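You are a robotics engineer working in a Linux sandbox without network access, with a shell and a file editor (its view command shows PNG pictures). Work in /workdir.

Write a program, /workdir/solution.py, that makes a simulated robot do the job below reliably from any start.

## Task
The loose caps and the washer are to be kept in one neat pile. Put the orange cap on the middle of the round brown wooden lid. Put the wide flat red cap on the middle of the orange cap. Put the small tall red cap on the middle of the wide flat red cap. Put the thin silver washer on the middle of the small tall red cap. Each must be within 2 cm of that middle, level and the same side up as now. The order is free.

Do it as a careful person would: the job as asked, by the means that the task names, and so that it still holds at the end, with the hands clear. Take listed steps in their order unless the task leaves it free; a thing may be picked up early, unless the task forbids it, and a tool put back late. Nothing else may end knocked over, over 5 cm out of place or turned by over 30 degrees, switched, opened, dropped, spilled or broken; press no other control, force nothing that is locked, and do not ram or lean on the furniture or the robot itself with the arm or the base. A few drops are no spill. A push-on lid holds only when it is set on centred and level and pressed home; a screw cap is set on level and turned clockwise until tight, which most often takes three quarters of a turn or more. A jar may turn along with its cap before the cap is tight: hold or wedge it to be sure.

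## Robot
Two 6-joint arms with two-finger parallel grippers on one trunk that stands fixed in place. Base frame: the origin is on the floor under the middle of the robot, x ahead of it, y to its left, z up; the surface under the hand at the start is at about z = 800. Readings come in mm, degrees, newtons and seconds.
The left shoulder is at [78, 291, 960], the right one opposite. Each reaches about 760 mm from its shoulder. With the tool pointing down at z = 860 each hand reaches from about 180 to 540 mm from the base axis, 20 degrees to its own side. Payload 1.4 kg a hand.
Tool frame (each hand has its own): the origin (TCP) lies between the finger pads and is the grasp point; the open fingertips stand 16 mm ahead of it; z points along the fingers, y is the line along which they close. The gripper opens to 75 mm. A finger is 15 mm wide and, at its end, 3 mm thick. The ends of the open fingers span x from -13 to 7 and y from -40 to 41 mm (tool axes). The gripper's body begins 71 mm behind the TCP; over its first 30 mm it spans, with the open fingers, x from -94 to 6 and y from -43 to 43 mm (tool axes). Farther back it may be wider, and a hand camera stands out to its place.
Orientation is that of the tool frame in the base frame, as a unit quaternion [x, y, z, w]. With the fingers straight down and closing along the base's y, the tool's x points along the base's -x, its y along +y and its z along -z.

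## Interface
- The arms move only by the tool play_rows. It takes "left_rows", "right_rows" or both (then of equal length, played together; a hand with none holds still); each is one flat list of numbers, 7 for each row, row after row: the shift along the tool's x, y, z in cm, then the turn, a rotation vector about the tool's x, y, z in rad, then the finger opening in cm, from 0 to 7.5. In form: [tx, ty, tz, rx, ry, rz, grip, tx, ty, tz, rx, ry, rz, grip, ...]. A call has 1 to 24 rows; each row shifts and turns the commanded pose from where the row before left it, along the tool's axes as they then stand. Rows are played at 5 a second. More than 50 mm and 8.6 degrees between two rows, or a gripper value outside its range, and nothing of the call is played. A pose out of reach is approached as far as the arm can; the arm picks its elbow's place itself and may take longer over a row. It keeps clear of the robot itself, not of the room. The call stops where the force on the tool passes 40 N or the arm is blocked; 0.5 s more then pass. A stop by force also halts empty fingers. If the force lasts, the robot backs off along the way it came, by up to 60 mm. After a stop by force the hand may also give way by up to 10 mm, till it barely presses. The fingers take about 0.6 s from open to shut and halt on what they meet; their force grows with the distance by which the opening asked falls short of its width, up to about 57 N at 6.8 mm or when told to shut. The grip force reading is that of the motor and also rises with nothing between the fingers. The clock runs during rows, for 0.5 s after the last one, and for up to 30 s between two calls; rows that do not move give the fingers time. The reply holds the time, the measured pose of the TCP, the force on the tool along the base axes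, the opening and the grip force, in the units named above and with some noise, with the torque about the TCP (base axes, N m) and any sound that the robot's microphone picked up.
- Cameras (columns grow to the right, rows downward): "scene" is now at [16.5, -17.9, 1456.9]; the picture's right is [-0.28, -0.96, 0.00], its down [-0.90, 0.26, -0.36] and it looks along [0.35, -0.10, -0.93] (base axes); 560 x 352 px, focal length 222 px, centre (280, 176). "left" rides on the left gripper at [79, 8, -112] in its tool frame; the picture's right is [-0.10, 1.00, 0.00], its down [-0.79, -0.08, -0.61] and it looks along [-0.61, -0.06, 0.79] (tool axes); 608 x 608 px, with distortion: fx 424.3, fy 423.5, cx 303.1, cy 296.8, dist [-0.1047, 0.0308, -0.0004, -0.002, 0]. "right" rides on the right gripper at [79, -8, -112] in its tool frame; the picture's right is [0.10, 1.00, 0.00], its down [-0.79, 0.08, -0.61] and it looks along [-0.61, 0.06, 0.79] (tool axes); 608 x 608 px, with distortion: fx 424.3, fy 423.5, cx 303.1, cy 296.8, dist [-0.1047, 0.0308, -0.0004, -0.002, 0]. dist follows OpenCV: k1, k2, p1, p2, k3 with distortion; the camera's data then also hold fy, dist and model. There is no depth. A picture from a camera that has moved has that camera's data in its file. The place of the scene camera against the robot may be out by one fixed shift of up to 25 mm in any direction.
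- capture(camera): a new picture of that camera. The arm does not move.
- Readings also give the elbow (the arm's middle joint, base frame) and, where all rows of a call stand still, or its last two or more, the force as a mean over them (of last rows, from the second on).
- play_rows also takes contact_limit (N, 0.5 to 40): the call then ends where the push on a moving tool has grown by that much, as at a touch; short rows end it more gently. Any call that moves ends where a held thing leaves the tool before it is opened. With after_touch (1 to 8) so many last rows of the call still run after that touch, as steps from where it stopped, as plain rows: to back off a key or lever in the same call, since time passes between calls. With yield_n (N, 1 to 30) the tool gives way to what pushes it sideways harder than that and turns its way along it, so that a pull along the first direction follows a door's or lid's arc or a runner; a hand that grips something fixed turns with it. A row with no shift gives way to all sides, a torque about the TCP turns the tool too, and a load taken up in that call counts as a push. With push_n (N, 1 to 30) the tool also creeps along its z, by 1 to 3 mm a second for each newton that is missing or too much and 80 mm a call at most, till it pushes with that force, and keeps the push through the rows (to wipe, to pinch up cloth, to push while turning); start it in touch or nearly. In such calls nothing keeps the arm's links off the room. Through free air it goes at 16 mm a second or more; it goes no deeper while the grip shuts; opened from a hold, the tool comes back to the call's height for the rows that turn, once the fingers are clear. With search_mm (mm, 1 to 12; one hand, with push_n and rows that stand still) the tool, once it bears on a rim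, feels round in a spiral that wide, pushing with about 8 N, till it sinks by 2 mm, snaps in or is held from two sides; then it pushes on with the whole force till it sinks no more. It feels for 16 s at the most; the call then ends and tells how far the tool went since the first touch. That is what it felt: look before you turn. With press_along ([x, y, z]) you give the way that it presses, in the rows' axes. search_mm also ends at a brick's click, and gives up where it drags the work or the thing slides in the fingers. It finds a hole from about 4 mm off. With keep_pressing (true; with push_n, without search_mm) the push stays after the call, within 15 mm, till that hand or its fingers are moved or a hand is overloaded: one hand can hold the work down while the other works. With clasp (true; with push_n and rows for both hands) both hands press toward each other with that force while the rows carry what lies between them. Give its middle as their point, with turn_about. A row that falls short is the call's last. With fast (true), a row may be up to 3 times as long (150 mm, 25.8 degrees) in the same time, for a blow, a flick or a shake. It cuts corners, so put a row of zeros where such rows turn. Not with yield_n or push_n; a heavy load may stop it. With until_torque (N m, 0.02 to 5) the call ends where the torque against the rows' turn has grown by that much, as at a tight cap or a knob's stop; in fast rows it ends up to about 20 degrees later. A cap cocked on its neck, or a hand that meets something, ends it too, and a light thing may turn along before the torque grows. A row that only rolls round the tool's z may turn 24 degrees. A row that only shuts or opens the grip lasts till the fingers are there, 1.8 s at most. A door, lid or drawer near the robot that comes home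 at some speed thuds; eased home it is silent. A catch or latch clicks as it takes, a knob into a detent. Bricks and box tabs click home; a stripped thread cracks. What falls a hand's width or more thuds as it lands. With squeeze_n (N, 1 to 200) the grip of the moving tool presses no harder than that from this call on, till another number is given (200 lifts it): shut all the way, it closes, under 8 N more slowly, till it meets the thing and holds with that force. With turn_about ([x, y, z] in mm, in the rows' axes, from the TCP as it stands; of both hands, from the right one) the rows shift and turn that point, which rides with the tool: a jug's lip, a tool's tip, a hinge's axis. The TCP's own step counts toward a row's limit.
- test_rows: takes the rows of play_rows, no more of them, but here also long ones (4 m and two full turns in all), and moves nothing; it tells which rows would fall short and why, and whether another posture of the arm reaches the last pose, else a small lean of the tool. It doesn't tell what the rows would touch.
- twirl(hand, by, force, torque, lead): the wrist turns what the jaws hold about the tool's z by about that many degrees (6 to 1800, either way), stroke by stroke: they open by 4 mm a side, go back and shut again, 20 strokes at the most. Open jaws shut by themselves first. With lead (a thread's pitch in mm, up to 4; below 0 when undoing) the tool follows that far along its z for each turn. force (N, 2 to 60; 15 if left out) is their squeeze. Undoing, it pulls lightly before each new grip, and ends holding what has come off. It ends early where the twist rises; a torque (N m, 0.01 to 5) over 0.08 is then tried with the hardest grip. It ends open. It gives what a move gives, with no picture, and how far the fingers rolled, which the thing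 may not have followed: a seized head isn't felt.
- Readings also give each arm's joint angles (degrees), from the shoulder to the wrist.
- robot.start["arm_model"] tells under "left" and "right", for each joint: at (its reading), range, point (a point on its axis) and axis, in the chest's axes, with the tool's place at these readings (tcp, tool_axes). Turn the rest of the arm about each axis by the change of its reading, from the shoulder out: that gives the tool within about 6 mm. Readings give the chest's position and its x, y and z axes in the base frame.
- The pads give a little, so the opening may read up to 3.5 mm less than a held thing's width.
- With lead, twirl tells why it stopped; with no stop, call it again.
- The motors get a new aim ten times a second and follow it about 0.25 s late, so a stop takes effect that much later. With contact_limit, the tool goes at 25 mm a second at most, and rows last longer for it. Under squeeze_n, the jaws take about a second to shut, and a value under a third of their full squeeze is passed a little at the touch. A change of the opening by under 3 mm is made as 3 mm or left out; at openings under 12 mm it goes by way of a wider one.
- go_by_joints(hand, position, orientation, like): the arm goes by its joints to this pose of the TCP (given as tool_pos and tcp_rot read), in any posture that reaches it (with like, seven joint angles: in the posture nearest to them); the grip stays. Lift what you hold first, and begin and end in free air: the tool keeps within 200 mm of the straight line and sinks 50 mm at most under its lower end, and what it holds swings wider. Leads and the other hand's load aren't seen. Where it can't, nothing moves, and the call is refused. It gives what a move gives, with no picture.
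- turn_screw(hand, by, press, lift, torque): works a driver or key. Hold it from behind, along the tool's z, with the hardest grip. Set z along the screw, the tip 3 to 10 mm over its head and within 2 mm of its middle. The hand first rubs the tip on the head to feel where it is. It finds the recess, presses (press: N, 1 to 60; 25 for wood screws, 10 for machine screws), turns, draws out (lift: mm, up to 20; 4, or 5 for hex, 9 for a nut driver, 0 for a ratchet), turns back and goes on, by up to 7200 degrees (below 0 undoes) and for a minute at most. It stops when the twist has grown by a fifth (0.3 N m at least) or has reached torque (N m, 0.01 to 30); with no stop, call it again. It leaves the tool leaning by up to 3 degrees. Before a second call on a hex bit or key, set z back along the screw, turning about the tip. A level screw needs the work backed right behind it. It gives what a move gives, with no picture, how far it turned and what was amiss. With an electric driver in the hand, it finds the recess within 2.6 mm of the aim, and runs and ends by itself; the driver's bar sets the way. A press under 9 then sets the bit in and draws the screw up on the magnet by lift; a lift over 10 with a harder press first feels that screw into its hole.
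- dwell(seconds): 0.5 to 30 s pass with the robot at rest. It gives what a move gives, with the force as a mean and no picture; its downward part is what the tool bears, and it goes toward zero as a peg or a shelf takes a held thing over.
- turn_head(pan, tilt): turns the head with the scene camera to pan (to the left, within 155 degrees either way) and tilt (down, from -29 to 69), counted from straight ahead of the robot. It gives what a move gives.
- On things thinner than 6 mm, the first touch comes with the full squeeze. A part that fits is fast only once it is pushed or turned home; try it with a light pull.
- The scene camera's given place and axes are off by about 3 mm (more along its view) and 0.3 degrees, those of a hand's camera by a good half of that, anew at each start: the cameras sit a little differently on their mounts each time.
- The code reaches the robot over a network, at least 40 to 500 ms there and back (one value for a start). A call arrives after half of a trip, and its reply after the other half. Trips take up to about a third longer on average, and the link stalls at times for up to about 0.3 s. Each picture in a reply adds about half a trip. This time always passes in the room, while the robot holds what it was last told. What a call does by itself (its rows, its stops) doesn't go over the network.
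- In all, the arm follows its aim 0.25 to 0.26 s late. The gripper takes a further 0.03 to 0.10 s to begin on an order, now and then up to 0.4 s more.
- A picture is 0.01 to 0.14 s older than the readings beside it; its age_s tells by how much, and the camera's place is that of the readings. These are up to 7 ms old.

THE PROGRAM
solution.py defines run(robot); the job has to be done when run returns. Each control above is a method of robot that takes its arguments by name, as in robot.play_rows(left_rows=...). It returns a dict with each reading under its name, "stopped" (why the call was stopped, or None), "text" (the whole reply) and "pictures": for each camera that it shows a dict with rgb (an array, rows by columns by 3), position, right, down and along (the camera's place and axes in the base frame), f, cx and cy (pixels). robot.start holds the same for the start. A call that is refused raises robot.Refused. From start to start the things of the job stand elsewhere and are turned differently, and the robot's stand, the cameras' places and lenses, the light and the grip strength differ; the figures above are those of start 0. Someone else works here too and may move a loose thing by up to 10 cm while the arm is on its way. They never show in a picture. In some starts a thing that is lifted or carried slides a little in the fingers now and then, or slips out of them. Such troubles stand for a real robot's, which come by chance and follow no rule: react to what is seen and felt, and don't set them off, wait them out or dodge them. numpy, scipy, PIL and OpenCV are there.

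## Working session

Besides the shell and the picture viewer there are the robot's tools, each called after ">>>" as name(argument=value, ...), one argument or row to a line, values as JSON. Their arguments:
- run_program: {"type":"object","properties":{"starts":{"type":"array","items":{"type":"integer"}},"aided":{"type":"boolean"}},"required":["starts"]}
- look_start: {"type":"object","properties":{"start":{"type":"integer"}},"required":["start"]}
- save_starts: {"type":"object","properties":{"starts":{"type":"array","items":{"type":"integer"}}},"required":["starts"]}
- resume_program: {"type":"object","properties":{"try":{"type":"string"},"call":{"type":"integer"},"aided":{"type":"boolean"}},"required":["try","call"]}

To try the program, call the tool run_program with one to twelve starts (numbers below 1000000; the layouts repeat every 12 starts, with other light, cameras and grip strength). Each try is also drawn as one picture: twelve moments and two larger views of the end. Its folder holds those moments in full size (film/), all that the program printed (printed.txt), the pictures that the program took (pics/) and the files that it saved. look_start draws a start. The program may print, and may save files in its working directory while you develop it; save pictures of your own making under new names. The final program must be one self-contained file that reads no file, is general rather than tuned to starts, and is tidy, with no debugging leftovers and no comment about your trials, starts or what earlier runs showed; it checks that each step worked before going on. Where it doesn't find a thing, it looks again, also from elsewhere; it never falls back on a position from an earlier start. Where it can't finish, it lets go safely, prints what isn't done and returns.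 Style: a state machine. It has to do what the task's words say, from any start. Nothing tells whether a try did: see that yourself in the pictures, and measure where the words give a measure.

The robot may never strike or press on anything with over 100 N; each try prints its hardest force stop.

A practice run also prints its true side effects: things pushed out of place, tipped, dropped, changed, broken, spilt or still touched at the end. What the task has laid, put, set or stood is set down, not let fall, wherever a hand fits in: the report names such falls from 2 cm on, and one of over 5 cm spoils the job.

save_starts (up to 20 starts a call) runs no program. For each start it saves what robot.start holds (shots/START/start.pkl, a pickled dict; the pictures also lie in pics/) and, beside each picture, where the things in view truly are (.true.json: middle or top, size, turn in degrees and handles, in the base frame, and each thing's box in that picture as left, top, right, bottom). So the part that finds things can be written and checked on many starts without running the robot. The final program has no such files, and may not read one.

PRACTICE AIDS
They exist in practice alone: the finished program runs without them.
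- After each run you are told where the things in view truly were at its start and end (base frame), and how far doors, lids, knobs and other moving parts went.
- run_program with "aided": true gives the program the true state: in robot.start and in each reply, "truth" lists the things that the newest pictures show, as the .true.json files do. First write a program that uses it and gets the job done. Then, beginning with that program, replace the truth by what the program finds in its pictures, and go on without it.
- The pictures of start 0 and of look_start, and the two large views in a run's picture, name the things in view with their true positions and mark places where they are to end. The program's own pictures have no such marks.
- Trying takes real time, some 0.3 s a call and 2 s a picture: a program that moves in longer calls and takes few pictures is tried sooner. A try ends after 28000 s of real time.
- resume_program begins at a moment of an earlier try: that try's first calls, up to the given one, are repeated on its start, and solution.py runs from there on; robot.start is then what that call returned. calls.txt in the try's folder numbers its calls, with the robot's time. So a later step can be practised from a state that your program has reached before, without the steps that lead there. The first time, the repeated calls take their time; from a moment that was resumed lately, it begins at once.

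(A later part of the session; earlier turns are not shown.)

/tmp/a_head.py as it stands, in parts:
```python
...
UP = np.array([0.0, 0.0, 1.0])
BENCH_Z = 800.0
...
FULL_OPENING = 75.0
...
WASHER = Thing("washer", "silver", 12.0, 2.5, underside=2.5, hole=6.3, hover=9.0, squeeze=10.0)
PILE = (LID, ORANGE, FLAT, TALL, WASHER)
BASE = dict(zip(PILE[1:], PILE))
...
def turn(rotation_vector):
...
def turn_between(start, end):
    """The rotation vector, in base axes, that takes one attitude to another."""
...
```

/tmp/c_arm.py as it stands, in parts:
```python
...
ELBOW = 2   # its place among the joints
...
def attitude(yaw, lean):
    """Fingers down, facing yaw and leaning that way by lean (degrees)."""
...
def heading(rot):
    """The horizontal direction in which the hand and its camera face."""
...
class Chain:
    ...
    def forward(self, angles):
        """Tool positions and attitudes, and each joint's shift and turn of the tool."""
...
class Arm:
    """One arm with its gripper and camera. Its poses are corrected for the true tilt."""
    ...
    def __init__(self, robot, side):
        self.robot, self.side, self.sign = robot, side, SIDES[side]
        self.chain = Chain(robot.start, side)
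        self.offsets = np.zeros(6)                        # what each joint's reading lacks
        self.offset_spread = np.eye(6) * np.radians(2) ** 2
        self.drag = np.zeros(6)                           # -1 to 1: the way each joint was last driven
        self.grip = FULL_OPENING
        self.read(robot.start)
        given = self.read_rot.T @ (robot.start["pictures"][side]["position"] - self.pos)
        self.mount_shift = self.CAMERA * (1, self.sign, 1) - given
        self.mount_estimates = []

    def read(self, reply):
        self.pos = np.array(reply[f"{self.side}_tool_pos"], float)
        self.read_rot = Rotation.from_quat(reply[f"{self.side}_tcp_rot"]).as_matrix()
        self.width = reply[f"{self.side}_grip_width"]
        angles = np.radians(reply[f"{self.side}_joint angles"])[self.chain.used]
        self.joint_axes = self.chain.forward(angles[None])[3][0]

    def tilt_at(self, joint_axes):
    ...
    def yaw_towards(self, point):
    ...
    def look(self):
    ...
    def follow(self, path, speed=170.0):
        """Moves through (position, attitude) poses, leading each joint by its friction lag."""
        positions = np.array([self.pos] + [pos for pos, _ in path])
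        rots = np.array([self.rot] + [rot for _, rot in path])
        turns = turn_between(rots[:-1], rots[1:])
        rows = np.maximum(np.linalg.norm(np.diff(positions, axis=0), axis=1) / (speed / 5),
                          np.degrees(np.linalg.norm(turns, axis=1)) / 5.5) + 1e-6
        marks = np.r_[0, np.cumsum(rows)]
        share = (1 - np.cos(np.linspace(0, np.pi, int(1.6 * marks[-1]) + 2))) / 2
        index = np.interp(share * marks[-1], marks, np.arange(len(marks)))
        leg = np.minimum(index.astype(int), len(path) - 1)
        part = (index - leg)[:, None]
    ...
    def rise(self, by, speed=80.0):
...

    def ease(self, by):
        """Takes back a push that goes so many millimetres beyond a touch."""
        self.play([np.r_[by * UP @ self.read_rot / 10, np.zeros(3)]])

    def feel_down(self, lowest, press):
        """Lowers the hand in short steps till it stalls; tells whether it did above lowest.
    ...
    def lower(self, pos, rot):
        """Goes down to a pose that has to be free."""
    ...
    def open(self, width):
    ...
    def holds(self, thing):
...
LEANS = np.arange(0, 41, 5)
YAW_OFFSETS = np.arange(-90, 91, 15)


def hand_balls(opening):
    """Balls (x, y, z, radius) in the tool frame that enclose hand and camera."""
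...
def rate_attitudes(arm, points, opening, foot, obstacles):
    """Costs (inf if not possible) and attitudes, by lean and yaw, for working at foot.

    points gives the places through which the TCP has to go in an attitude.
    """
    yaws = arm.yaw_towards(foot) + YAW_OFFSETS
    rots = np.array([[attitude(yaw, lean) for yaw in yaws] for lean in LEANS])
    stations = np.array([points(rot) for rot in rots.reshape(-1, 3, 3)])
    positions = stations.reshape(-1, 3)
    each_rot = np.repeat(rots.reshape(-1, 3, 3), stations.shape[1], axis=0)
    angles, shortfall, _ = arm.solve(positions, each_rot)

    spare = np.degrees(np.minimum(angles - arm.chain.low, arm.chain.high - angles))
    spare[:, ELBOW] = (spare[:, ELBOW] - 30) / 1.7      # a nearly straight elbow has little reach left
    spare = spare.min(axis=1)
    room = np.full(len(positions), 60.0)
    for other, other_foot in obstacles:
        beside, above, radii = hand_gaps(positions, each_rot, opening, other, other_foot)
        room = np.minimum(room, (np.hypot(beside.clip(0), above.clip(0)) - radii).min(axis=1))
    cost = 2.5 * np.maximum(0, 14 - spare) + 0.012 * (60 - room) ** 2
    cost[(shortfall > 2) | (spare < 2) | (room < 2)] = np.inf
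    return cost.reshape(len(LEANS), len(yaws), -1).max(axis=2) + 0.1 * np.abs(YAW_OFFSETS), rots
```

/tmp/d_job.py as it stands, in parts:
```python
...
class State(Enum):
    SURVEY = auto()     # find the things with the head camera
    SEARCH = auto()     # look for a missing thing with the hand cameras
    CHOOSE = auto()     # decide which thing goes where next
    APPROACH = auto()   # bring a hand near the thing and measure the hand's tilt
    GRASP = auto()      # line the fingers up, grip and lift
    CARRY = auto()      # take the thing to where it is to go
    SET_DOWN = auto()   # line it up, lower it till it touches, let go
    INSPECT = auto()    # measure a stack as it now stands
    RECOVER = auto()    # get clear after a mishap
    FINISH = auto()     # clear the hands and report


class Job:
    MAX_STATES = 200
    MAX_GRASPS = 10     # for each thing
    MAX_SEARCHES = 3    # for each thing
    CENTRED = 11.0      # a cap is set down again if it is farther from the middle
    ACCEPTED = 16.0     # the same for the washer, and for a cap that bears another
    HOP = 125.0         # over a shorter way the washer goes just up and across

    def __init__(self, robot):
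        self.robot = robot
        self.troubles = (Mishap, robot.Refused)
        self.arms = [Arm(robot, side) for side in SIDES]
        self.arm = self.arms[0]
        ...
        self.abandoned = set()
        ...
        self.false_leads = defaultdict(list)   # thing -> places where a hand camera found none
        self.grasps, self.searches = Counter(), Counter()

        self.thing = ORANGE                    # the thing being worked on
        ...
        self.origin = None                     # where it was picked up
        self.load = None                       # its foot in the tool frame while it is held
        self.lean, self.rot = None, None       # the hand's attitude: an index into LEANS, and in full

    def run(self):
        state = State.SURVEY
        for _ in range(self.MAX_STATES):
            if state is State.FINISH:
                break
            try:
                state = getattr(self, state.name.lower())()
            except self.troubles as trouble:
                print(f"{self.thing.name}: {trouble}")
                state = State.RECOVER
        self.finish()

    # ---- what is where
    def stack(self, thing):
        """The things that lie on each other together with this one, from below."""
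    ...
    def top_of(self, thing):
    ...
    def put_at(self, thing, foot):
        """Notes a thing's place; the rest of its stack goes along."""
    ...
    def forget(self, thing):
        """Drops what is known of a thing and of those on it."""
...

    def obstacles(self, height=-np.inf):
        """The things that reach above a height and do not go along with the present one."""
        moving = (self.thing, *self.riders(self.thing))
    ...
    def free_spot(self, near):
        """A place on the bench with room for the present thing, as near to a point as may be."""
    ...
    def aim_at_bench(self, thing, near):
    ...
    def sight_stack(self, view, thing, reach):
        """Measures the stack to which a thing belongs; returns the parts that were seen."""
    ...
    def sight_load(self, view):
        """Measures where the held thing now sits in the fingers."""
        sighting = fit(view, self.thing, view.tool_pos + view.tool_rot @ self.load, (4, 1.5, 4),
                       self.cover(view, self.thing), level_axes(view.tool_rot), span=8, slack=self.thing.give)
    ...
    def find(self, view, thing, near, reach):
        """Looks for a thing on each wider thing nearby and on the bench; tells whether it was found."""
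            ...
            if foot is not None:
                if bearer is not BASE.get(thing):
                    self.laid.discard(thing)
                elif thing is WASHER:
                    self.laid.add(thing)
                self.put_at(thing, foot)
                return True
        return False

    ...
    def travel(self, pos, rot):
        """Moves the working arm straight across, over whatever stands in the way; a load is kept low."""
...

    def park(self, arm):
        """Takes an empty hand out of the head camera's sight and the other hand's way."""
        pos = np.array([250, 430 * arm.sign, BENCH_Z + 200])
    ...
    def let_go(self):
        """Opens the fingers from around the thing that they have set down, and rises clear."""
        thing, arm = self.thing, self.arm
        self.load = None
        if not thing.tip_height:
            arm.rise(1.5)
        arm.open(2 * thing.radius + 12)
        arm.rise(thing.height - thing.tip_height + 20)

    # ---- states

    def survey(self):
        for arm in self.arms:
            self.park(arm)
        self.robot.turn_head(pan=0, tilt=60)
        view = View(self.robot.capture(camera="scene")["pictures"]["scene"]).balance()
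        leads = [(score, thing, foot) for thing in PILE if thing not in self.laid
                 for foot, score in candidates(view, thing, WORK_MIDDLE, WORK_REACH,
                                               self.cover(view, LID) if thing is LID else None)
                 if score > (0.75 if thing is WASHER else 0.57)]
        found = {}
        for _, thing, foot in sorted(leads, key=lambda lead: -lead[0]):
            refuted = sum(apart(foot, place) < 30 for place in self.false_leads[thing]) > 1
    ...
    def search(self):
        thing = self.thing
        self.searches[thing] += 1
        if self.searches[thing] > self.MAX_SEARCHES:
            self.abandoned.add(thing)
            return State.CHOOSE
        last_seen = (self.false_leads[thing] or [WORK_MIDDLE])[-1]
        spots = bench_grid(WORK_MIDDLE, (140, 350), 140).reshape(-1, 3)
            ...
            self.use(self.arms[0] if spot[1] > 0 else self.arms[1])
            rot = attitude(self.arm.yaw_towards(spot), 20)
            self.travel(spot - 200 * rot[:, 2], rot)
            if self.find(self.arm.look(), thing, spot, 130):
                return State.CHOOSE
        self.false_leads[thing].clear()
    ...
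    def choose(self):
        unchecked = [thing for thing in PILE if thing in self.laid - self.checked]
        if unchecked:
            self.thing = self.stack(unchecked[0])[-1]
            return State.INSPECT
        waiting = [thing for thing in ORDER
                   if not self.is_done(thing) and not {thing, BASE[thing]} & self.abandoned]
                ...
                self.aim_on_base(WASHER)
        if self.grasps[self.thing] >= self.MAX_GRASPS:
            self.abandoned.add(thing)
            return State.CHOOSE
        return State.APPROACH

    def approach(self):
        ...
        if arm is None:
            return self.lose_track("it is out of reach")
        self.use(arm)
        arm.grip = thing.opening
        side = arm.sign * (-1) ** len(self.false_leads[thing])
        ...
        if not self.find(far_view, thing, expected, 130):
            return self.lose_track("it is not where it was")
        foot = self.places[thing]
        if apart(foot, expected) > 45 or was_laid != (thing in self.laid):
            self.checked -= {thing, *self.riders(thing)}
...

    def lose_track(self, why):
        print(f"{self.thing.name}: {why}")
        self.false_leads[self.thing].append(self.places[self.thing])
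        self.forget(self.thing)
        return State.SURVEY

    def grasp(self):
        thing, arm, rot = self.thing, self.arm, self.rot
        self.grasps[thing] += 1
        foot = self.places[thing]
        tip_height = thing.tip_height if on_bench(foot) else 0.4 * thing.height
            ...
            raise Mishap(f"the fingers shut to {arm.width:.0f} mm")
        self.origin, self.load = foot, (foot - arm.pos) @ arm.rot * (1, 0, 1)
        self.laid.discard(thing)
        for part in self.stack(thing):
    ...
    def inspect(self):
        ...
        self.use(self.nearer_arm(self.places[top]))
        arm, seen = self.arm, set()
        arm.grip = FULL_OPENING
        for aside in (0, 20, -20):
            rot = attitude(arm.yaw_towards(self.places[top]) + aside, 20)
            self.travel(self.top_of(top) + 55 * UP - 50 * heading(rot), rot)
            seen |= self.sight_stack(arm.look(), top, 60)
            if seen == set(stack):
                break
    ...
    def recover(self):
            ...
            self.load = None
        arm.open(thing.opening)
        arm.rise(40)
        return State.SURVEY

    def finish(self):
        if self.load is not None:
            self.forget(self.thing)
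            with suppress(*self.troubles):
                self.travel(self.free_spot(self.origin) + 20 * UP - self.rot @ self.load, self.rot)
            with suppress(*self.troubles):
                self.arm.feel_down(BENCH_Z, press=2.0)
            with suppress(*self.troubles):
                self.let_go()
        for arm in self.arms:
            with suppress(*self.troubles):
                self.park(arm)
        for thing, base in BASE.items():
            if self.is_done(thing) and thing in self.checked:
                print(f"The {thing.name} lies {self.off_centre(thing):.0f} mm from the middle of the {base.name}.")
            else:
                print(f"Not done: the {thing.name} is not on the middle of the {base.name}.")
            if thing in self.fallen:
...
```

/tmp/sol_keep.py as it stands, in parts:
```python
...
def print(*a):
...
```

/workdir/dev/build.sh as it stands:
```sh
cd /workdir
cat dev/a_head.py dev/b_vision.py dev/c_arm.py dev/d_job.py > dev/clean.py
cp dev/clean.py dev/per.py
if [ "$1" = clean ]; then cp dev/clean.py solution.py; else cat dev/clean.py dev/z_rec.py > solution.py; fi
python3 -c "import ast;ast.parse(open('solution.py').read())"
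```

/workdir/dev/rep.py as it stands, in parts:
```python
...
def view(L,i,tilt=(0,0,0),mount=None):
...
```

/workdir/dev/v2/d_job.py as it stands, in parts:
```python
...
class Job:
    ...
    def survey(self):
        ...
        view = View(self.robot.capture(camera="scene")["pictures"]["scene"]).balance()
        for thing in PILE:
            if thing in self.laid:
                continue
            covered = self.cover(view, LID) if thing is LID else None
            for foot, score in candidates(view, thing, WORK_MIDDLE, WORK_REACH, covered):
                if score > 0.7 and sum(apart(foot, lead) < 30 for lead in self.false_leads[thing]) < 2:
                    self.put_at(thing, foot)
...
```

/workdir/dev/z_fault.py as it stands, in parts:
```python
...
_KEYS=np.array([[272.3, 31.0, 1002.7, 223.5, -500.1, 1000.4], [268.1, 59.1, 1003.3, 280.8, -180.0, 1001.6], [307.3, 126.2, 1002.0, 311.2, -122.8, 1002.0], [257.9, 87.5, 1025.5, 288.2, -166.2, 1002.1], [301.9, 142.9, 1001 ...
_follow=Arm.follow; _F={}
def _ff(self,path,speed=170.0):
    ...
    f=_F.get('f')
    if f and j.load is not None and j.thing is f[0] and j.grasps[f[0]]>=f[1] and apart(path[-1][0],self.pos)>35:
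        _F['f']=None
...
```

```bash
cd /workdir; python3 - <<'E'
import re
def sub(path, pairs):
    s=open(path).read()
    for a,b in pairs:
        assert s.count(a)==1,(path,s.count(a),a)
        s=s.replace(a,b)
    open(path,'w').write(s)

sub('dev/c_arm.py',[
("""        self.grip = FULL_OPENING
        self.read(robot.start)
""","""        self.grip = FULL_OPENING
        self.target = None                                # the pose it was last sent to
        self.unlucky = []                                 # targets at which something went wrong
        self.read(robot.start)
"""),
("""        angles = np.radians(reply[f"{self.side}_joint angles"])[self.chain.used]
        self.joint_axes = self.chain.forward(angles[None])[3][0]
""","""        self.angles = np.radians(reply[f"{self.side}_joint angles"])[self.chain.used]
        self.joint_axes = self.chain.forward(self.angles[None])[3][0]
"""),
("""        positions = np.array([self.pos] + [pos for pos, _ in path])
""","""        self.target = path[-1]
        positions = np.array([self.pos] + [pos for pos, _ in path])
"""),
("""    def ease(self, by):
""","""    def withdraw(self, by):
        \"\"\"Raises an empty hand; a stretched arm gains the reach for that by leaning it.\"\"\"
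        lean = 0.25 if self.angles[ELBOW] < 2 * self.STRETCHED else 0
        self.follow([(self.pos + by * UP, self.rot @ turn((0, -lean, 0)))], speed=80)

    def ease(self, by):
"""),
("""    cost = 2.5 * np.maximum(0, 14 - spare) + 0.012 * (60 - room) ** 2
""","""    cost = 2.5 * (14 - spare).clip(0) + 0.012 * (60 - room) ** 2
    cost += 2 * (np.degrees(angles[:, ELBOW]) - FOLDED).clip(0)
    cost += (TRUNK_CLEAR - (positions - 50 * each_rot[:, :, 2])[:, 0] - 0.3 * (positions[:, 2] - BENCH_Z)).clip(0)
    for pos, rot in arm.unlucky:
        unlike = np.linalg.norm(np.c_[positions - pos, 200 * turn_between(rot, each_rot)], axis=1)
        cost += (80 - unlike).clip(0)
"""),
("""YAW_OFFSETS = np.arange(-90, 91, 15)
""","""YAW_OFFSETS = np.arange(-90, 91, 15)
FOLDED = 138.0          # with the elbow bent farther, the hand may meet the shoulder
TRUNK_CLEAR = 240.0     # a low hand at a smaller x may meet the trunk
"""),
])

sub('dev/d_job.py',[
("""    RECOVER = auto()    # get clear after a mishap
""","""    RECOVER = auto()    # get clear after a mishap
    GIVE_UP = auto()    # leave a thing that keeps failing, and go on with the others
"""),
("""    MAX_STATES = 200
    MAX_GRASPS = 10     # for each thing
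    MAX_SEARCHES = 3    # for each thing
""","""    MAX_STATES = 250
    PATIENCE = {State.SEARCH: 3, State.APPROACH: 12, State.CARRY: 14, State.INSPECT: 12}    # for each thing
"""),
("""        self.grasps, self.searches = Counter(), Counter()
""",""),
("""        self.load = None                       # its foot in the tool frame while it is held
""","""        self.load = None                       # its foot in the tool frame while it is held
        self.gripped = None                    # the same when the fingers shut
"""),
("""        state = State.SURVEY
        for _ in range(self.MAX_STATES):
            if state is State.FINISH:
                break
            try:
                state = getattr(self, state.name.lower())()
            except self.troubles as trouble:
                print(f"{self.thing.name}: {trouble}")
                state = State.RECOVER
        self.finish()
""","""        state, visits = State.SURVEY, Counter()
        while state is not State.FINISH and sum(visits.values()) < self.MAX_STATES:
            visits[state, self.thing] += 1
            if visits[state, self.thing] > self.PATIENCE.get(state, np.inf):
                state = State.GIVE_UP
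            try:
                state = getattr(self, state.name.lower())()
            except self.troubles as trouble:
                print(f"{self.thing.name}: {trouble}")
                state = State.RECOVER
        self.finish()
"""),
("""view.tool_pos + view.tool_rot @ self.load, (4, 1.5, 4),""","""view.tool_pos + view.tool_rot @ self.gripped, (4, 1.5, 4),"""),
("""                if bearer is not BASE.get(thing):
                    self.laid.discard(thing)
                elif thing is WASHER:
                    self.laid.add(thing)
                self.put_at(thing, foot)
                return True
""","""                is_laid = bearer is BASE.get(thing, thing) and (thing is WASHER or thing in self.laid)
                self.laid.discard(thing)
                self.put_at(thing, foot)
                if is_laid:
                    self.laid.add(thing)
                return True
"""),
("""    def park(self, arm):
""","""    def look_at(self, point, distance, aside=0):
        \"\"\"A picture of a point from about so far in front of the fingers, and so many degrees aside.\"\"\"
        def lookout(rot):
            return [point + rot @ (28, 0, -distance)]

        costs, rots = rate_attitudes(self.arm, lookout, FULL_OPENING, point, self.obstacles(point[2]))
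        costs += np.abs(LEANS - 20)[:, None] + 0.4 * np.abs(YAW_OFFSETS - aside)
        rot = rots[np.unravel_index(costs.argmin(), costs.shape)]
        self.arm.grip = FULL_OPENING
        self.travel(*lookout(rot), rot)
        return self.arm.look()

    def park(self, arm):
"""),
("""        arm.open(2 * thing.radius + 12)
        arm.rise(thing.height - thing.tip_height + 20)
""","""        arm.open(2 * thing.radius + 12)
        arm.rise(thing.height - thing.tip_height + 20)

    def put_away(self):
        \"\"\"Sets down whatever is held on a free spot, or else where the hand is.\"\"\"
        if self.load is None:
            return
        self.forget(self.thing)
        with suppress(*self.troubles):
            self.travel(self.free_spot(self.origin) + 20 * UP - self.rot @ self.load, self.rot)
        with suppress(*self.troubles):
            self.arm.feel_down(BENCH_Z, press=2.0)
        self.places[self.thing] = self.arm.pos + self.arm.rot @ self.load
        with suppress(*self.troubles):
            self.let_go()
"""),
("""        self.searches[thing] += 1
        if self.searches[thing] > self.MAX_SEARCHES:
            self.abandoned.add(thing)
            return State.CHOOSE
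""",""),
("""            rot = attitude(self.arm.yaw_towards(spot), 20)
            self.travel(spot - 200 * rot[:, 2], rot)
            if self.find(self.arm.look(), thing, spot, 130):
""","""            if self.find(self.look_at(spot, 200), thing, spot, 130):
"""),
("""        unchecked = [thing for thing in PILE if thing in self.laid - self.checked]
        if unchecked:
            self.thing = self.stack(unchecked[0])[-1]
            return State.INSPECT
""","""        for thing in PILE:
            top = self.stack(thing)[-1]
            if thing in self.laid - self.checked and top not in self.abandoned:
                self.thing = top
                return State.INSPECT
"""),
("""        if self.grasps[self.thing] >= self.MAX_GRASPS:
            self.abandoned.add(thing)
            return State.CHOOSE
        return State.APPROACH
""","""        return State.FINISH if self.thing in self.abandoned else State.APPROACH
"""),
("""            return self.lose_track("it is out of reach")
""","""            self.lose_track("it is out of reach")
            return State.SEARCH
"""),
("""            return self.lose_track("it is not where it was")
""","""            self.lose_track("it is not where it was")
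            return State.SURVEY
"""),
("""    def lose_track(self, why):
        print(f"{self.thing.name}: {why}")
        self.false_leads[self.thing].append(self.places[self.thing])
        self.forget(self.thing)
        return State.SURVEY

""",""),
("""    def obstacles(self, height=-np.inf):
""","""    def lose_track(self, why):
        print(f"{self.thing.name}: {why}")
        self.false_leads[self.thing].append(self.places[self.thing])
        self.forget(self.thing)

    def obstacles(self, height=-np.inf):
"""),
("""        self.grasps[thing] += 1
""",""),
("""        self.origin, self.load = foot, (foot - arm.pos) @ arm.rot * (1, 0, 1)
""","""        self.origin = foot
        self.load = self.gripped = (foot - arm.pos) @ arm.rot * (1, 0, 1)
"""),
("""        arm, seen = self.arm, set()
        arm.grip = FULL_OPENING
        for aside in (0, 20, -20):
            rot = attitude(arm.yaw_towards(self.places[top]) + aside, 20)
            self.travel(self.top_of(top) + 55 * UP - 50 * heading(rot), rot)
            seen |= self.sight_stack(arm.look(), top, 60)
""","""        seen = set()
        for aside in (0, 30, -30):
            seen |= self.sight_stack(self.look_at(self.top_of(top), 69, aside), top, 60)
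"""),
("""        thing, arm = self.thing, self.arm
        if self.load is not None and arm.holds(thing):
            arm.rise(thing.hover)
            self.aim_at_bench(thing, self.origin)
""","""        thing, arm = self.thing, self.arm
        if arm.target is not None:
            arm.unlucky.append(arm.target)
        if self.load is not None and arm.holds(thing):
            with suppress(*self.troubles):
                arm.rise(thing.hover)
            self.aim_at_bench(thing, self.origin)
"""),
("""        arm.open(thing.opening)
        arm.rise(40)
        return State.SURVEY

    def finish(self):
        if self.load is not None:
            self.forget(self.thing)
            with suppress(*self.troubles):
                self.travel(self.free_spot(self.origin) + 20 * UP - self.rot @ self.load, self.rot)
            with suppress(*self.troubles):
                self.arm.feel_down(BENCH_Z, press=2.0)
            with suppress(*self.troubles):
                self.let_go()
        for arm""","""        with suppress(*self.troubles):
            arm.open(thing.opening)
            arm.withdraw(40)
        return State.SURVEY

    def give_up(self):
        print(f"{self.thing.name}: giving up")
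        self.abandoned.add(self.thing)
        self.put_away()
        return State.SURVEY

    def finish(self):
        self.put_away()
        for arm"""),
])
sub('dev/z_fault.py',[("j.grasps[f[0]]>=f[1]","_G[f[0]]>=f[1]"),("_follow=Arm.follow; _F={}","""_follow=Arm.follow; _F={}; _G=Counter(); _gr=Job.grasp
def _g(s): _G[s.thing]+=1; return _gr(s)
Job.grasp=_g""")])
E
python3 dev/t20.py > /tmp/old.txt; sh dev/build.sh; python3 dev/t20.py > /tmp/new.txt; diff /tmp/old.txt /tmp/new.txt
```

```text
50,51c50,51
<     small tall right lean 15 yaw   20 pick   8 place  28 way  287 -> [ 300. -235.  800.] 
<     washer     right lean  0 yaw    3 pick  52 place   3 way   58 -> [ 300. -235.  822.] 
---
>     small tall right lean 15 yaw   20 pick   8 place  30 way  287 -> [ 300. -235.  800.] 
>     washer     right lean  0 yaw    3 pick  53 place   3 way   58 -> [ 300. -235.  822.] 
```

```bash
cd /workdir; sh dev/build.sh; cat dev/z_fault.py >> solution.py; python3 -c "import solution"
```

```text
(no output)
```

>>> run_program(
  starts=[200,201,202,203,204,205,206,207,208,209,210,211],
  aided=true,
)

```text
start 200: the program ran to its end; ended at 238 s after 171 calls; force stops 0; side effects: none; picture: runs/016_start200/film.png
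truly, at the start (base frame, mm): lid middle [500.0, -150.0, 823.0], turned -90.0 degrees; wooden lid middle [338.0, -40.0, 819.0], turned -62.0 degrees; tin cap middle [440.0, 100.0, 806.0], turned -90.0 degrees; lid middle [480.0, -10.0, 811.0], turned -90.0 degrees; washer middle [288.0, -288.0, 801.0], turned 128.0 degrees; brake pad middle [538.0, -455.0, 806.0], turned -120.0 degrees; wire brush middle [515.0, -650.0, 820.0], turned -86.0 degrees; flake of brake lining middle [548.0, 295.0, 801.0], turned -82.0 degrees; oily cotton waste middle [639.0, 173.0, 819.0]
truly, at the end (base frame, mm): lid middle [336.0, -41.0, 861.0], turned -66.0 degrees; wooden lid middle [338.0, -40.0, 819.0], turned -62.0 degrees; tin cap middle [334.0, -41.0, 889.0], turned -142.0 degrees; lid middle [336.0, -40.0, 906.0], turned -79.0 degrees; washer middle [336.0, -39.0, 919.0], turned 67.0 degrees; brake pad middle [538.0, -455.0, 806.0], turned -120.0 degrees; wire brush middle [515.0, -650.0, 820.0], turned -86.0 degrees; pale cotton waste middle [616.0, 374.0, 825.0]; screwdriver middle [581.0, -316.0, 810.0], turned 150.0 degrees
FAULT small tall red cap [ 388. -145.  888.]
small tall red cap: it slipped out of the fingers
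The orange cap lies 2 mm from the middle of the wooden lid.
The wide flat red cap lies 2 mm from the middle of the orange cap.
The small tall red cap lies 3 mm from the middle of the wide flat red cap.
The small tall red cap fell on the way, and may have turned over.
The washer lies 1 mm from the middle of the small tall red cap.

start 201: the program ran to its end; ended at 316 s after 182 calls; force stops 0; side effects: none; picture: runs/016_start201/film.png
truly, at the start (base frame, mm): lid middle [500.0, -150.0, 823.0], turned -90.0 degrees; wooden lid middle [345.0, -74.0, 819.0], turned 38.0 degrees; tin cap middle [440.0, 100.0, 806.0], turned -90.0 degrees; lid middle [480.0, -10.0, 811.0], turned -90.0 degrees; washer middle [258.0, -219.0, 801.0], turned -96.0 degrees; plaster chip middle [576.0, 249.0, 802.0], turned -60.0 degrees; oily cotton waste middle [639.0, 173.0, 819.0]; brake pad middle [538.0, -455.0, 806.0], turned -120.0 degrees; screwdriver middle [581.0, -316.0, 810.0], turned 150.0 degrees; flanged cup middle [711.0, -165.0, 905.0], turned -82.0 degrees
truly, at the end (base frame, mm): lid middle [343.0, -77.0, 861.0], turned -67.0 degrees; wooden lid middle [345.0, -74.0, 819.0], turned 38.0 degrees; tin cap middle [342.0, -76.0, 889.0], turned -113.0 degrees; lid middle [343.0, -74.0, 906.0], turned -128.0 degrees; washer middle [342.0, -75.0, 919.0], turned -11.0 degrees; brake pad middle [538.0, -455.0, 806.0], turned -120.0 degrees; pale cotton waste middle [616.0, 374.0, 825.0]; wire brush middle [515.0, -650.0, 820.0], turned -86.0 degrees; screwdriver middle [581.0, -316.0, 810.0], turned 150.0 degrees
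FAULT washer [ 283. -219.  847.]
washer: it slipped out of the fingers
washer: the fingers shut to 1 mm
The orange cap lies 3 mm from the middle of the wooden lid.
The wide flat red cap lies 2 mm from the middle of the orange cap.
The small tall red cap lies 2 mm from the middle of the wide flat red cap.
The washer lies 3 mm from the middle of the small tall red cap.
The washer fell on the way, and may have turned over.

start 202: the program ran to its end; ended at 280 s after 179 calls; force stops 0; side effects: none; picture: runs/016_start202/film.png
truly, at the start (base frame, mm): lid middle [550.0, -50.0, 823.0], turned -90.0 degrees; wooden lid middle [326.0, 50.0, 819.0], turned 132.0 degrees; tin cap middle [490.0, 200.0, 806.0], turned -90.0 degrees; lid middle [530.0, 90.0, 811.0], turned -90.0 degrees; washer middle [482.0, -170.0, 801.0], turned -89.0 degrees; brake pad middle [588.0, -355.0, 806.0], turned -120.0 degrees; screwdriver middle [631.0, -216.0, 810.0], turned 150.0 degrees; flake of brake lining middle [598.0, 395.0, 801.0], turned -82.0 degrees; oily cotton waste middle [689.0, 273.0, 819.0]
truly, at the end (base frame, mm): lid middle [322.0, 54.0, 861.0], turned -73.0 degrees; wooden lid middle [326.0, 50.0, 819.0], turned 132.0 degrees; tin cap middle [322.0, 55.0, 889.0], turned -120.0 degrees; lid middle [325.0, 56.0, 906.0], turned -126.0 degrees; washer middle [325.0, 58.0, 919.0], turned -91.0 degrees; wire brush middle [565.0, -550.0, 820.0], turned -86.0 degrees; brake pad middle [588.0, -355.0, 806.0], turned -120.0 degrees; degreaser spray trigger middle [577.0, -716.0, 1025.0], turned to -0.0 degrees (shut 0.0, open 20.0)
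truly, parts that move: degreaser spray trigger turns from 0 (shut) to 20 (open) degrees: -0 at the start, -0 to -0 on the way, -0 at the end
FAULT orange cap [445.  -6. 895.]
orange cap: it slipped out of the fingers
orange cap: it is not where it was
The orange cap lies 6 mm from the middle of the wooden lid.
The orange cap fell on the way, and may have turned over.
The wide flat red cap lies 3 mm from the middle of the orange cap.
The small tall red cap lies 3 mm from the middle of the wide flat red cap.
The washer lies 1 mm from the middle of the small tall red cap.

start 203: the program ran to its end; ended at 335 s after 175 calls; force stops 0; side effects: none; picture: runs/016_start203/film.png
truly, at the start (base frame, mm): lid middle [550.0, -100.0, 823.0], turned -90.0 degrees; wooden lid middle [387.0, -4.0, 819.0], turned 81.0 degrees; tin cap middle [490.0, 150.0, 806.0], turned -90.0 degrees; lid middle [530.0, 40.0, 811.0], turned -90.0 degrees; washer middle [373.0, -253.0, 801.0], turned 17.0 degrees; brake pad middle [588.0, -405.0, 806.0], turned -120.0 degrees
truly, at the end (base frame, mm): lid middle [403.0, 3.0, 861.0], turned -62.0 degrees; wooden lid middle [394.0, -2.0, 819.0], turned 91.0 degrees; tin cap middle [403.0, 3.0, 889.0], turned -69.0 degrees; lid middle [404.0, 7.0, 906.0], turned -50.0 degrees; washer middle [402.0, 6.0, 919.0], turned 39.0 degrees; brake pad middle [588.0, -405.0, 806.0], turned -120.0 degrees; wire brush middle [565.0, -600.0, 820.0], turned -86.0 degrees
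FAULT wide flat red cap [441.  81. 935.]
wide flat red cap: it slipped out of the fingers
The orange cap lies 11 mm from the middle of the wooden lid.
The wide flat red cap lies 3 mm from the middle of the orange cap.
The wide flat red cap fell on the way, and may have turned over.
The small tall red cap lies 4 mm from the middle of the wide flat red cap.
The washer lies 4 mm from the middle of the small tall red cap.

start 204: the program ran to its end; ended at 307 s after 180 calls; force stops 0; side effects: none; picture: runs/016_start204/film.png
truly, at the start (base frame, mm): lid middle [500.0, -50.0, 823.0], turned -90.0 degrees; wooden lid middle [315.0, 65.0, 819.0], turned 80.0 degrees; tin cap middle [440.0, 200.0, 806.0], turned -90.0 degrees; lid middle [480.0, 90.0, 811.0], turned -90.0 degrees; washer middle [342.0, -246.0, 801.0], turned 25.0 degrees; brake pad middle [538.0, -355.0, 806.0], turned -120.0 degrees; screwdriver middle [581.0, -216.0, 810.0], turned 150.0 degrees; oily cotton waste middle [639.0, 273.0, 819.0]; flake of brake lining middle [548.0, 395.0, 801.0], turned -82.0 degrees; flanged cup middle [711.0, -65.0, 905.0], turned -82.0 degrees; brake pad middle [665.0, -328.0, 806.0], turned 173.0 degrees
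truly, at the end (base frame, mm): lid middle [315.0, 67.0, 861.0], turned -66.0 degrees; wooden lid middle [315.0, 65.0, 819.0], turned 80.0 degrees; tin cap middle [313.0, 68.0, 889.0], turned -119.0 degrees; lid middle [315.0, 67.0, 906.0], turned -78.0 degrees; washer middle [314.0, 64.0, 919.0], turned 40.0 degrees; brake pad middle [538.0, -355.0, 806.0], turned -120.0 degrees; wire brush middle [515.0, -550.0, 820.0], turned -86.0 degrees; pale cotton waste middle [616.0, 474.0, 825.0]; nut middle [614.0, -565.0, 818.0], turned -50.0 degrees; degreaser spray middle [540.0, -750.0, 935.0], turned -70.0 degrees
truly, parts that move: degreaser spray trigger turns from 0 (shut) to 20 (open) degrees: -0 at the start, -0 to -0 on the way, -0 at the end
FAULT small tall red cap [327. -73. 906.]
small tall red cap: it slipped out of the fingers
washer: it is out of reach
The orange cap lies 1 mm from the middle of the wooden lid.
The wide flat red cap lies 1 mm from the middle of the orange cap.
The small tall red cap lies 2 mm from the middle of the wide flat red cap.
The small tall red cap fell on the way, and may have turned over.
The washer lies 3 mm from the middle of the small tall red cap.
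The washer fell on the way, and may have turned over.

start 205: the program ran to its end; ended at 217 s after 157 calls; force stops 0; side effects: none; picture: runs/016_start205/film.png
truly, at the start (base frame, mm): lid middle [500.0, -100.0, 823.0], turned -90.0 degrees; wooden lid middle [302.0, -151.0, 819.0], turned 26.0 degrees; tin cap middle [440.0, 150.0, 806.0], turned -90.0 degrees; lid middle [480.0, 40.0, 811.0], turned -90.0 degrees; washer middle [416.0, -89.0, 801.0], turned -38.0 degrees; brake pad middle [538.0, -405.0, 806.0], turned -120.0 degrees; screwdriver middle [581.0, -266.0, 810.0], turned 150.0 degrees; flanged cup middle [711.0, -115.0, 905.0], turned -82.0 degrees; flake of brake lining middle [548.0, 345.0, 801.0], turned -82.0 degrees; oily cotton waste middle [639.0, 223.0, 819.0]
truly, at the end (base frame, mm): lid middle [303.0, -158.0, 861.0], turned -63.0 degrees; wooden lid middle [302.0, -151.0, 819.0], turned 26.0 degrees; tin cap middle [301.0, -157.0, 889.0], turned -130.0 degrees; lid middle [300.0, -151.0, 906.0], turned -82.0 degrees; washer middle [301.0, -156.0, 919.0], turned -17.0 degrees; brake pad middle [538.0, -405.0, 806.0], turned -120.0 degrees; wire brush middle [515.0, -600.0, 820.0], turned -86.0 degrees; pale cotton waste middle [616.0, 424.0, 825.0]; degreaser spray trigger middle [527.0, -766.0, 1025.0], turned to -0.0 degrees (shut 0.0, open 20.0); screwdriver middle [581.0, -266.0, 810.0], turned 150.0 degrees; nut middle [614.0, -615.0, 818.0], turned -50.0 degrees
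truly, parts that move: degreaser spray trigger turns from 0 (shut) to 20 (open) degrees: -0 at the start, -0 to -0 on the way, -0 at the end
FAULT orange cap [ 312. -135.  895.]
The orange cap lies 6 mm from the middle of the wooden lid.
The wide flat red cap lies 2 mm from the middle of the orange cap.
The small tall red cap lies 6 mm from the middle of the wide flat red cap.
The washer lies 6 mm from the middle of the small tall red cap.

start 206: the program ran to its end; ended at 297 s after 174 calls; force stops 0; side effects: none; picture: runs/016_start206/film.png
truly, at the start (base frame, mm): lid middle [550.0, -50.0, 823.0], turned -90.0 degrees; wooden lid middle [321.0, 28.0, 819.0], turned -18.0 degrees; tin cap middle [490.0, 200.0, 806.0], turned -90.0 degrees; lid middle [530.0, 90.0, 811.0], turned -90.0 degrees; washer middle [343.0, -148.0, 801.0], turned 19.0 degrees; oily cotton waste middle [689.0, 273.0, 819.0]
truly, at the end (base frame, mm): lid middle [372.0, 7.0, 861.0], turned -72.0 degrees; wooden lid middle [374.0, 10.0, 819.0], turned -17.0 degrees; tin cap middle [371.0, 8.0, 889.0], turned 141.0 degrees; lid middle [374.0, 9.0, 902.0], turned -132.0 degrees; washer middle [371.0, 9.0, 914.0], turned -26.0 degrees; brake pad middle [588.0, -355.0, 806.0], turned -120.0 degrees; wire brush middle [565.0, -550.0, 820.0], turned -86.0 degrees
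truly, parts that move: degreaser spray trigger turns from 0 (shut) to 20 (open) degrees: -0 at the start, -0 to -0 on the way, -0 at the end
FAULT wide flat red cap [377.  25. 947.]
wide flat red cap: it slipped out of the fingers
The orange cap lies 3 mm from the middle of the wooden lid.
The wide flat red cap lies 3 mm from the middle of the orange cap.
The wide flat red cap fell on the way, and may have turned over.
The small tall red cap lies 1 mm from the middle of the wide flat red cap.
The washer lies 8 mm from the middle of the small tall red cap.

start 207: the program ran to its end; ended at 442 s after 253 calls; force stops 0; side effects: washer tipped; picture: runs/016_start207/film.png
truly, at the start (base frame, mm): lid middle [500.0, -100.0, 823.0], turned -90.0 degrees; wooden lid middle [283.0, 82.0, 819.0], turned -180.0 degrees; tin cap middle [440.0, 150.0, 806.0], turned -90.0 degrees; lid middle [480.0, 40.0, 811.0], turned -90.0 degrees; washer middle [408.0, -226.0, 801.0], turned 158.0 degrees; brake pad middle [538.0, -405.0, 806.0], turned -120.0 degrees; screwdriver middle [581.0, -266.0, 810.0], turned 150.0 degrees; flanged cup middle [711.0, -115.0, 905.0], turned -82.0 degrees; flake of brake lining middle [548.0, 345.0, 801.0], turned -82.0 degrees; oily cotton waste middle [639.0, 223.0, 819.0]; valve body middle [711.0, -115.0, 841.0], turned -70.0 degrees
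truly, at the end (base frame, mm): lid middle [280.0, 81.0, 861.0], turned -41.0 degrees; wooden lid middle [283.0, 82.0, 819.0], turned -180.0 degrees; tin cap middle [279.0, 83.0, 889.0], turned -114.0 degrees; lid middle [279.0, 81.0, 906.0], turned -169.0 degrees; washer middle [278.0, 81.0, 900.0], turned -134.0 degrees; brake pad middle [538.0, -405.0, 806.0], turned -120.0 degrees; wire brush middle [515.0, -600.0, 820.0], turned -86.0 degrees; pale cotton waste middle [616.0, 424.0, 825.0]; screwdriver middle [581.0, -266.0, 810.0], turned 150.0 degrees; nut middle [614.0, -615.0, 818.0], turned -50.0 degrees
truly, parts that move: degreaser spray trigger turns from 0 (shut) to 20 (open) degrees: -0 at the start, -0 to -0 on the way, -0 at the end
FAULT small tall red cap [286.  68. 941.]
small tall red cap: it slipped out of the fingers
washer: it is not where it was put
washer: it is out of reach
washer: it is not where it was put
washer: it is out of reach
washer: it is out of reach
washer: it is out of reach
washer: giving up
The orange cap lies 2 mm from the middle of the wooden lid.
The wide flat red cap lies 0 mm from the middle of the orange cap.
The small tall red cap lies 2 mm from the middle of the wide flat red cap.
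The small tall red cap fell on the way, and may have turned over.
Not done: the washer is not on the middle of the small tall red cap.
The washer fell on the way, and may have turned over.

start 208: the program ran to its end; ended at 265 s after 208 calls; force stops 0; side effects: none; picture: runs/016_start208/film.png
truly, at the start (base frame, mm): lid middle [500.0, -100.0, 823.0], turned -90.0 degrees; wooden lid middle [275.0, 54.0, 819.0], turned -9.0 degrees; tin cap middle [440.0, 150.0, 806.0], turned -90.0 degrees; lid middle [480.0, 40.0, 811.0], turned -90.0 degrees; washer middle [338.0, -183.0, 801.0], turned 42.0 degrees; brake pad middle [538.0, -405.0, 806.0], turned -120.0 degrees; wire brush middle [515.0, -600.0, 820.0], turned -86.0 degrees; flake of brake lining middle [548.0, 346.0, 801.0], turned -82.0 degrees; oily cotton waste middle [639.0, 223.0, 819.0]; nut middle [614.0, -615.0, 818.0], turned -50.0 degrees
truly, at the end (base frame, mm): lid middle [273.0, 54.0, 861.0], turned -58.0 degrees; wooden lid middle [275.0, 54.0, 819.0], turned -9.0 degrees; tin cap middle [273.0, 55.0, 889.0], turned -118.0 degrees; lid middle [273.0, 57.0, 906.0], turned 2.0 degrees; washer middle [273.0, 54.0, 919.0], turned 84.0 degrees; brake pad middle [538.0, -405.0, 806.0], turned -120.0 degrees; wire brush middle [515.0, -600.0, 820.0], turned -86.0 degrees; pale cotton waste middle [616.0, 424.0, 825.0]; degreaser spray trigger middle [527.0, -766.0, 1025.0], turned to -0.0 degrees (shut 0.0, open 20.0); screwdriver middle [581.0, -266.0, 810.0], turned 150.0 degrees; nut middle [614.0, -615.0, 818.0], turned -50.0 degrees
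truly, parts that move: degreaser spray trigger turns from 0 (shut) to 20 (open) degrees: -0 at the start, -0 to -0 on the way, -0 at the end
FAULT washer [ 340. -250.  850.]
washer: it slipped out of the fingers
The orange cap lies 1 mm from the middle of the wooden lid.
The wide flat red cap lies 3 mm from the middle of the orange cap.
The small tall red cap lies 3 mm from the middle of the wide flat red cap.
The washer lies 6 mm from the middle of the small tall red cap.
The washer fell on the way, and may have turned over.

start 209: the program ran to its end; ended at 287 s after 180 calls; force stops 0; side effects: none; picture: runs/016_start209/film.png
truly, at the start (base frame, mm): lid middle [500.0, -150.0, 823.0], turned -90.0 degrees; wooden lid middle [295.0, 62.0, 819.0], turned -13.0 degrees; tin cap middle [440.0, 100.0, 806.0], turned -90.0 degrees; lid middle [480.0, -10.0, 811.0], turned -90.0 degrees; washer middle [399.0, -189.0, 801.0], turned 32.0 degrees; brake pad middle [538.0, -455.0, 806.0], turned -120.0 degrees; screwdriver middle [581.0, -316.0, 810.0], turned 150.0 degrees; flanged cup middle [711.0, -165.0, 905.0], turned -82.0 degrees; oily cotton waste middle [639.0, 173.0, 819.0]; valve body middle [710.0, -165.0, 841.0], turned -70.0 degrees; brake pad middle [665.0, -428.0, 806.0], turned 173.0 degrees
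truly, at the end (base frame, mm): lid middle [293.0, 62.0, 861.0], turned -51.0 degrees; wooden lid middle [295.0, 62.0, 819.0], turned -13.0 degrees; tin cap middle [293.0, 63.0, 889.0], turned -158.0 degrees; lid middle [297.0, 68.0, 906.0], turned -72.0 degrees; washer middle [296.0, 67.0, 919.0], turned 59.0 degrees; brake pad middle [538.0, -455.0, 806.0], turned -120.0 degrees; wire brush middle [515.0, -650.0, 820.0], turned -86.0 degrees; pale cotton waste middle [616.0, 374.0, 825.0]; screwdriver middle [581.0, -316.0, 810.0], turned 150.0 degrees
FAULT wide flat red cap [410.  87. 932.]
wide flat red cap: it slipped out of the fingers
The orange cap lies 1 mm from the middle of the wooden lid.
The wide flat red cap lies 2 mm from the middle of the orange cap.
The wide flat red cap fell on the way, and may have turned over.
The small tall red cap lies 7 mm from the middle of the wide flat red cap.
The washer lies 3 mm from the middle of the small tall red cap.

start 210: the program ran to its end; ended at 259 s after 169 calls; force stops 0; side effects: none; picture: runs/016_start210/film.png
truly, at the start (base frame, mm): lid middle [500.0, -150.0, 823.0], turned -90.0 degrees; wooden lid middle [307.0, -19.0, 819.0], turned -47.0 degrees; tin cap middle [440.0, 100.0, 806.0], turned -90.0 degrees; lid middle [480.0, -10.0, 811.0], turned -90.0 degrees; washer middle [274.0, -252.0, 801.0], turned 147.0 degrees; brake pad middle [538.0, -455.0, 806.0], turned -120.0 degrees; screwdriver middle [581.0, -316.0, 810.0], turned 150.0 degrees; flanged cup middle [711.0, -165.0, 905.0], turned -82.0 degrees; oily cotton waste middle [639.0, 173.0, 819.0]; valve body middle [710.0, -165.0, 841.0], turned -70.0 degrees; brake pad middle [665.0, -428.0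, 806.0], turned 173.0 degrees
truly, at the end (base frame, mm): lid middle [305.0, -19.0, 861.0], turned -56.0 degrees; wooden lid middle [307.0, -19.0, 819.0], turned -47.0 degrees; tin cap middle [304.0, -19.0, 889.0], turned -110.0 degrees; lid middle [307.0, -18.0, 906.0], turned -26.0 degrees; washer middle [304.0, -17.0, 919.0], turned 143.0 degrees; brake pad middle [538.0, -455.0, 806.0], turned -120.0 degrees; wire brush middle [515.0, -650.0, 820.0], turned -86.0 degrees; pale cotton waste middle [616.0, 374.0, 825.0]; screwdriver middle [581.0, -316.0, 810.0], turned 150.0 degrees
FAULT small tall red cap [ 307. -166.  904.]
small tall red cap: it slipped out of the fingers
washer: it is out of reach
The orange cap lies 1 mm from the middle of the wooden lid.
The wide flat red cap lies 2 mm from the middle of the orange cap.
The small tall red cap lies 4 mm from the middle of the wide flat red cap.
The small tall red cap fell on the way, and may have turned over.
The washer lies 4 mm from the middle of the small tall red cap.
The washer fell on the way, and may have turned over.

start 211: the program ran to its end; ended at 227 s after 154 calls; force stops 0; side effects: none; picture: runs/016_start211/film.png
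truly, at the start (base frame, mm): lid middle [500.0, -150.0, 823.0], turned -90.0 degrees; wooden lid middle [262.0, -96.0, 819.0], turned -99.0 degrees; tin cap middle [440.0, 100.0, 806.0], turned -90.0 degrees; lid middle [480.0, -10.0, 811.0], turned -90.0 degrees; washer middle [417.0, -152.0, 801.0], turned 103.0 degrees; brake pad middle [538.0, -455.0, 806.0], turned -120.0 degrees; plaster chip middle [576.0, 249.0, 802.0], turned -60.0 degrees; screwdriver middle [581.0, -316.0, 810.0], turned 150.0 degrees; flanged cup middle [711.0, -165.0, 905.0], turned -82.0 degrees; oily cotton waste middle [639.0, 173.0, 819.0]
truly, at the end (base frame, mm): lid middle [258.0, -100.0, 861.0], turned 26.0 degrees; wooden lid middle [262.0, -96.0, 819.0], turned -99.0 degrees; tin cap middle [254.0, -99.0, 889.0], turned -125.0 degrees; lid middle [255.0, -98.0, 906.0], turned -53.0 degrees; washer middle [268.0, -95.0, 919.0], turned 174.0 degrees; brake pad middle [538.0, -455.0, 806.0], turned -120.0 degrees; wire brush middle [515.0, -650.0, 820.0], turned -86.0 degrees; pale cotton waste middle [616.0, 374.0, 825.0]; screwdriver middle [581.0, -316.0, 810.0], turned 150.0 degrees
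FAULT washer [409. -90. 853.]
washer: it slipped out of the fingers
The orange cap lies 5 mm from the middle of the wooden lid.
The wide flat red cap lies 4 mm from the middle of the orange cap.
The small tall red cap lies 2 mm from the middle of the wide flat red cap.
The washer lies 13 mm from the middle of the small tall red cap.
The washer fell on the way, and may have turned over.
```

```bash
cd /workdir; sh dev/build.sh; python3 - <<'E'
import ast,re,collections
s=open('dev/clean.py').read(); t=ast.parse(s)
words=collections.Counter(re.findall(r'[A-Za-z_]\w*',s))
for n in ast.walk(t):
    nm=[]
    if isinstance(n,(ast.FunctionDef,ast.ClassDef)): nm=[n.name]
    if isinstance(n,(ast.Import,ast.ImportFrom)): nm=[a.asname or a.name for a in n.names]
    if isinstance(n,ast.Name) and isinstance(n.ctx,ast.Store): nm=[n.id]
    if isinstance(n,ast.Attribute) and isinstance(n.ctx,ast.Store): nm=[n.attr]
    for x in nm:
        if words[x]<2: print('once',x,n.lineno)
for f in ast.walk(t):
    if isinstance(f,ast.FunctionDef):
        st={n.id for n in ast.walk(f) if isinstance(n,ast.Name) and isinstance(n.ctx,ast.Store)}|{a.arg for a in f.args.args}
        ld={n.id for n in ast.walk(f) if isinstance(n,ast.Name) and isinstance(n.ctx,ast.Load)}
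        if st-ld-{'_','self'}: print(f.name,st-ld)
for i,l in enumerate(s.split('\n'),1):
    if len(l)>110: print(i,len(l),l.strip()[:60])
E
python3 dev/st.py '016_*'
```

```text
once survey 1071
once search 1091
once choose 1102
once approach 1128
once grasp 1163
once carry 1206
once set_down 1232
once inspect 1259
once recover 1281
once give_up 1300
753 114 cost += (TRUNK_CLEAR - (positions - 50 * each_rot[:, :, 2])[
1083 115 taken = any(other.colour == thing.colour and apart(foot, pla
1087 111 self.clutter = find_clutter(view, view.shadow([surface(*item
1313 115 print(f"The {thing.name} lies {self.off_centre(thing):.0f} m
start200 SV aT g <#23 FAULT small tall red cap [ 388. -145.  888.]> <#24 small tall red cap: it slipped out of the fingers> REC SV aT g c s57 aW g c s84 i aO g c s107 i aF g c s139 i aT g c s167 i
start201 SV aT g c s32 aW g c <#52 FAULT washer [ 283. -219.  847.]> <#53 washer: it slipped out of the fingers> REC SV aW <#70 washer: the fingers shut to 1 mm> REC SV aW g c s99 i aO g c s122 i aF g c s150 i aT g c s179 i
start202 SV aT g c s32 aW g c s57 i aO g <#78 FAULT orange cap [445.  -6. 895.]> <#79 orange cap: it slipped out of the fingers> REC SV i <#89 orange cap: it is not where it was> aO SV i aO g c s116 i aF g c s143 i aT g c s176 i
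start203 SV aT g c s32 aW g c s60 i aO g c s84 i aF g <#106 FAULT wide flat red cap [441.  81. 935.]> <#107 wide flat red cap: it slipped out of the fingers> REC SV i i aF g c s143 i aT g c s172 i
start204 SV aT g c s30 aW g c s59 i aO g c s86 i aF g c s115 i aT g <#138 FAULT small tall red cap [327. -73. 906.]> <#139 small tall red cap: it slipped out of the fingers> REC SV i <#145 washer: it is out of reach> aW SEARCH i aT g c s177 i
start205 SV aT g c s30 aW g c s60 i aO g <#76 FAULT orange cap [ 312. -135.  895.]> c s93 i aF g c s122 i aT g c s154 i
start206 SV aT g c s29 aW g c s57 i aO g c c s82 i aF g <#101 FAULT wide flat red cap [377.  25. 947.]> <#102 wide flat red cap: it slipped out of the fingers> REC SV i i aF g c s138 i aT g c s171 iTraceback (most recent call last):
  File "/workdir/dev/st.py", line 12, in <module>
    out.append({'SURVEY':'SV','APPROACH':f'a{th}','GRASP':'g','CARRY':'c','SET_DOWN':f's{n}','INSPECT':'i','RECOVER':'REC','SEARCH':'SEARCH'}[m.group(1)])
               ~~~~~~~~~~~~~~~~~~~~~~~~~~~~~~~~~~~~~~~~~~~~~~~~~~~~~~~~~~~~~~~~~~~~~~~~~~~~~~~~~~~~~~~~~~~~~~~~~~~~~~~~~~~~~~~~~~~~~~~~~~~~~~^^^^^^^^^^^^
KeyError: 'GIVE_UP'
```

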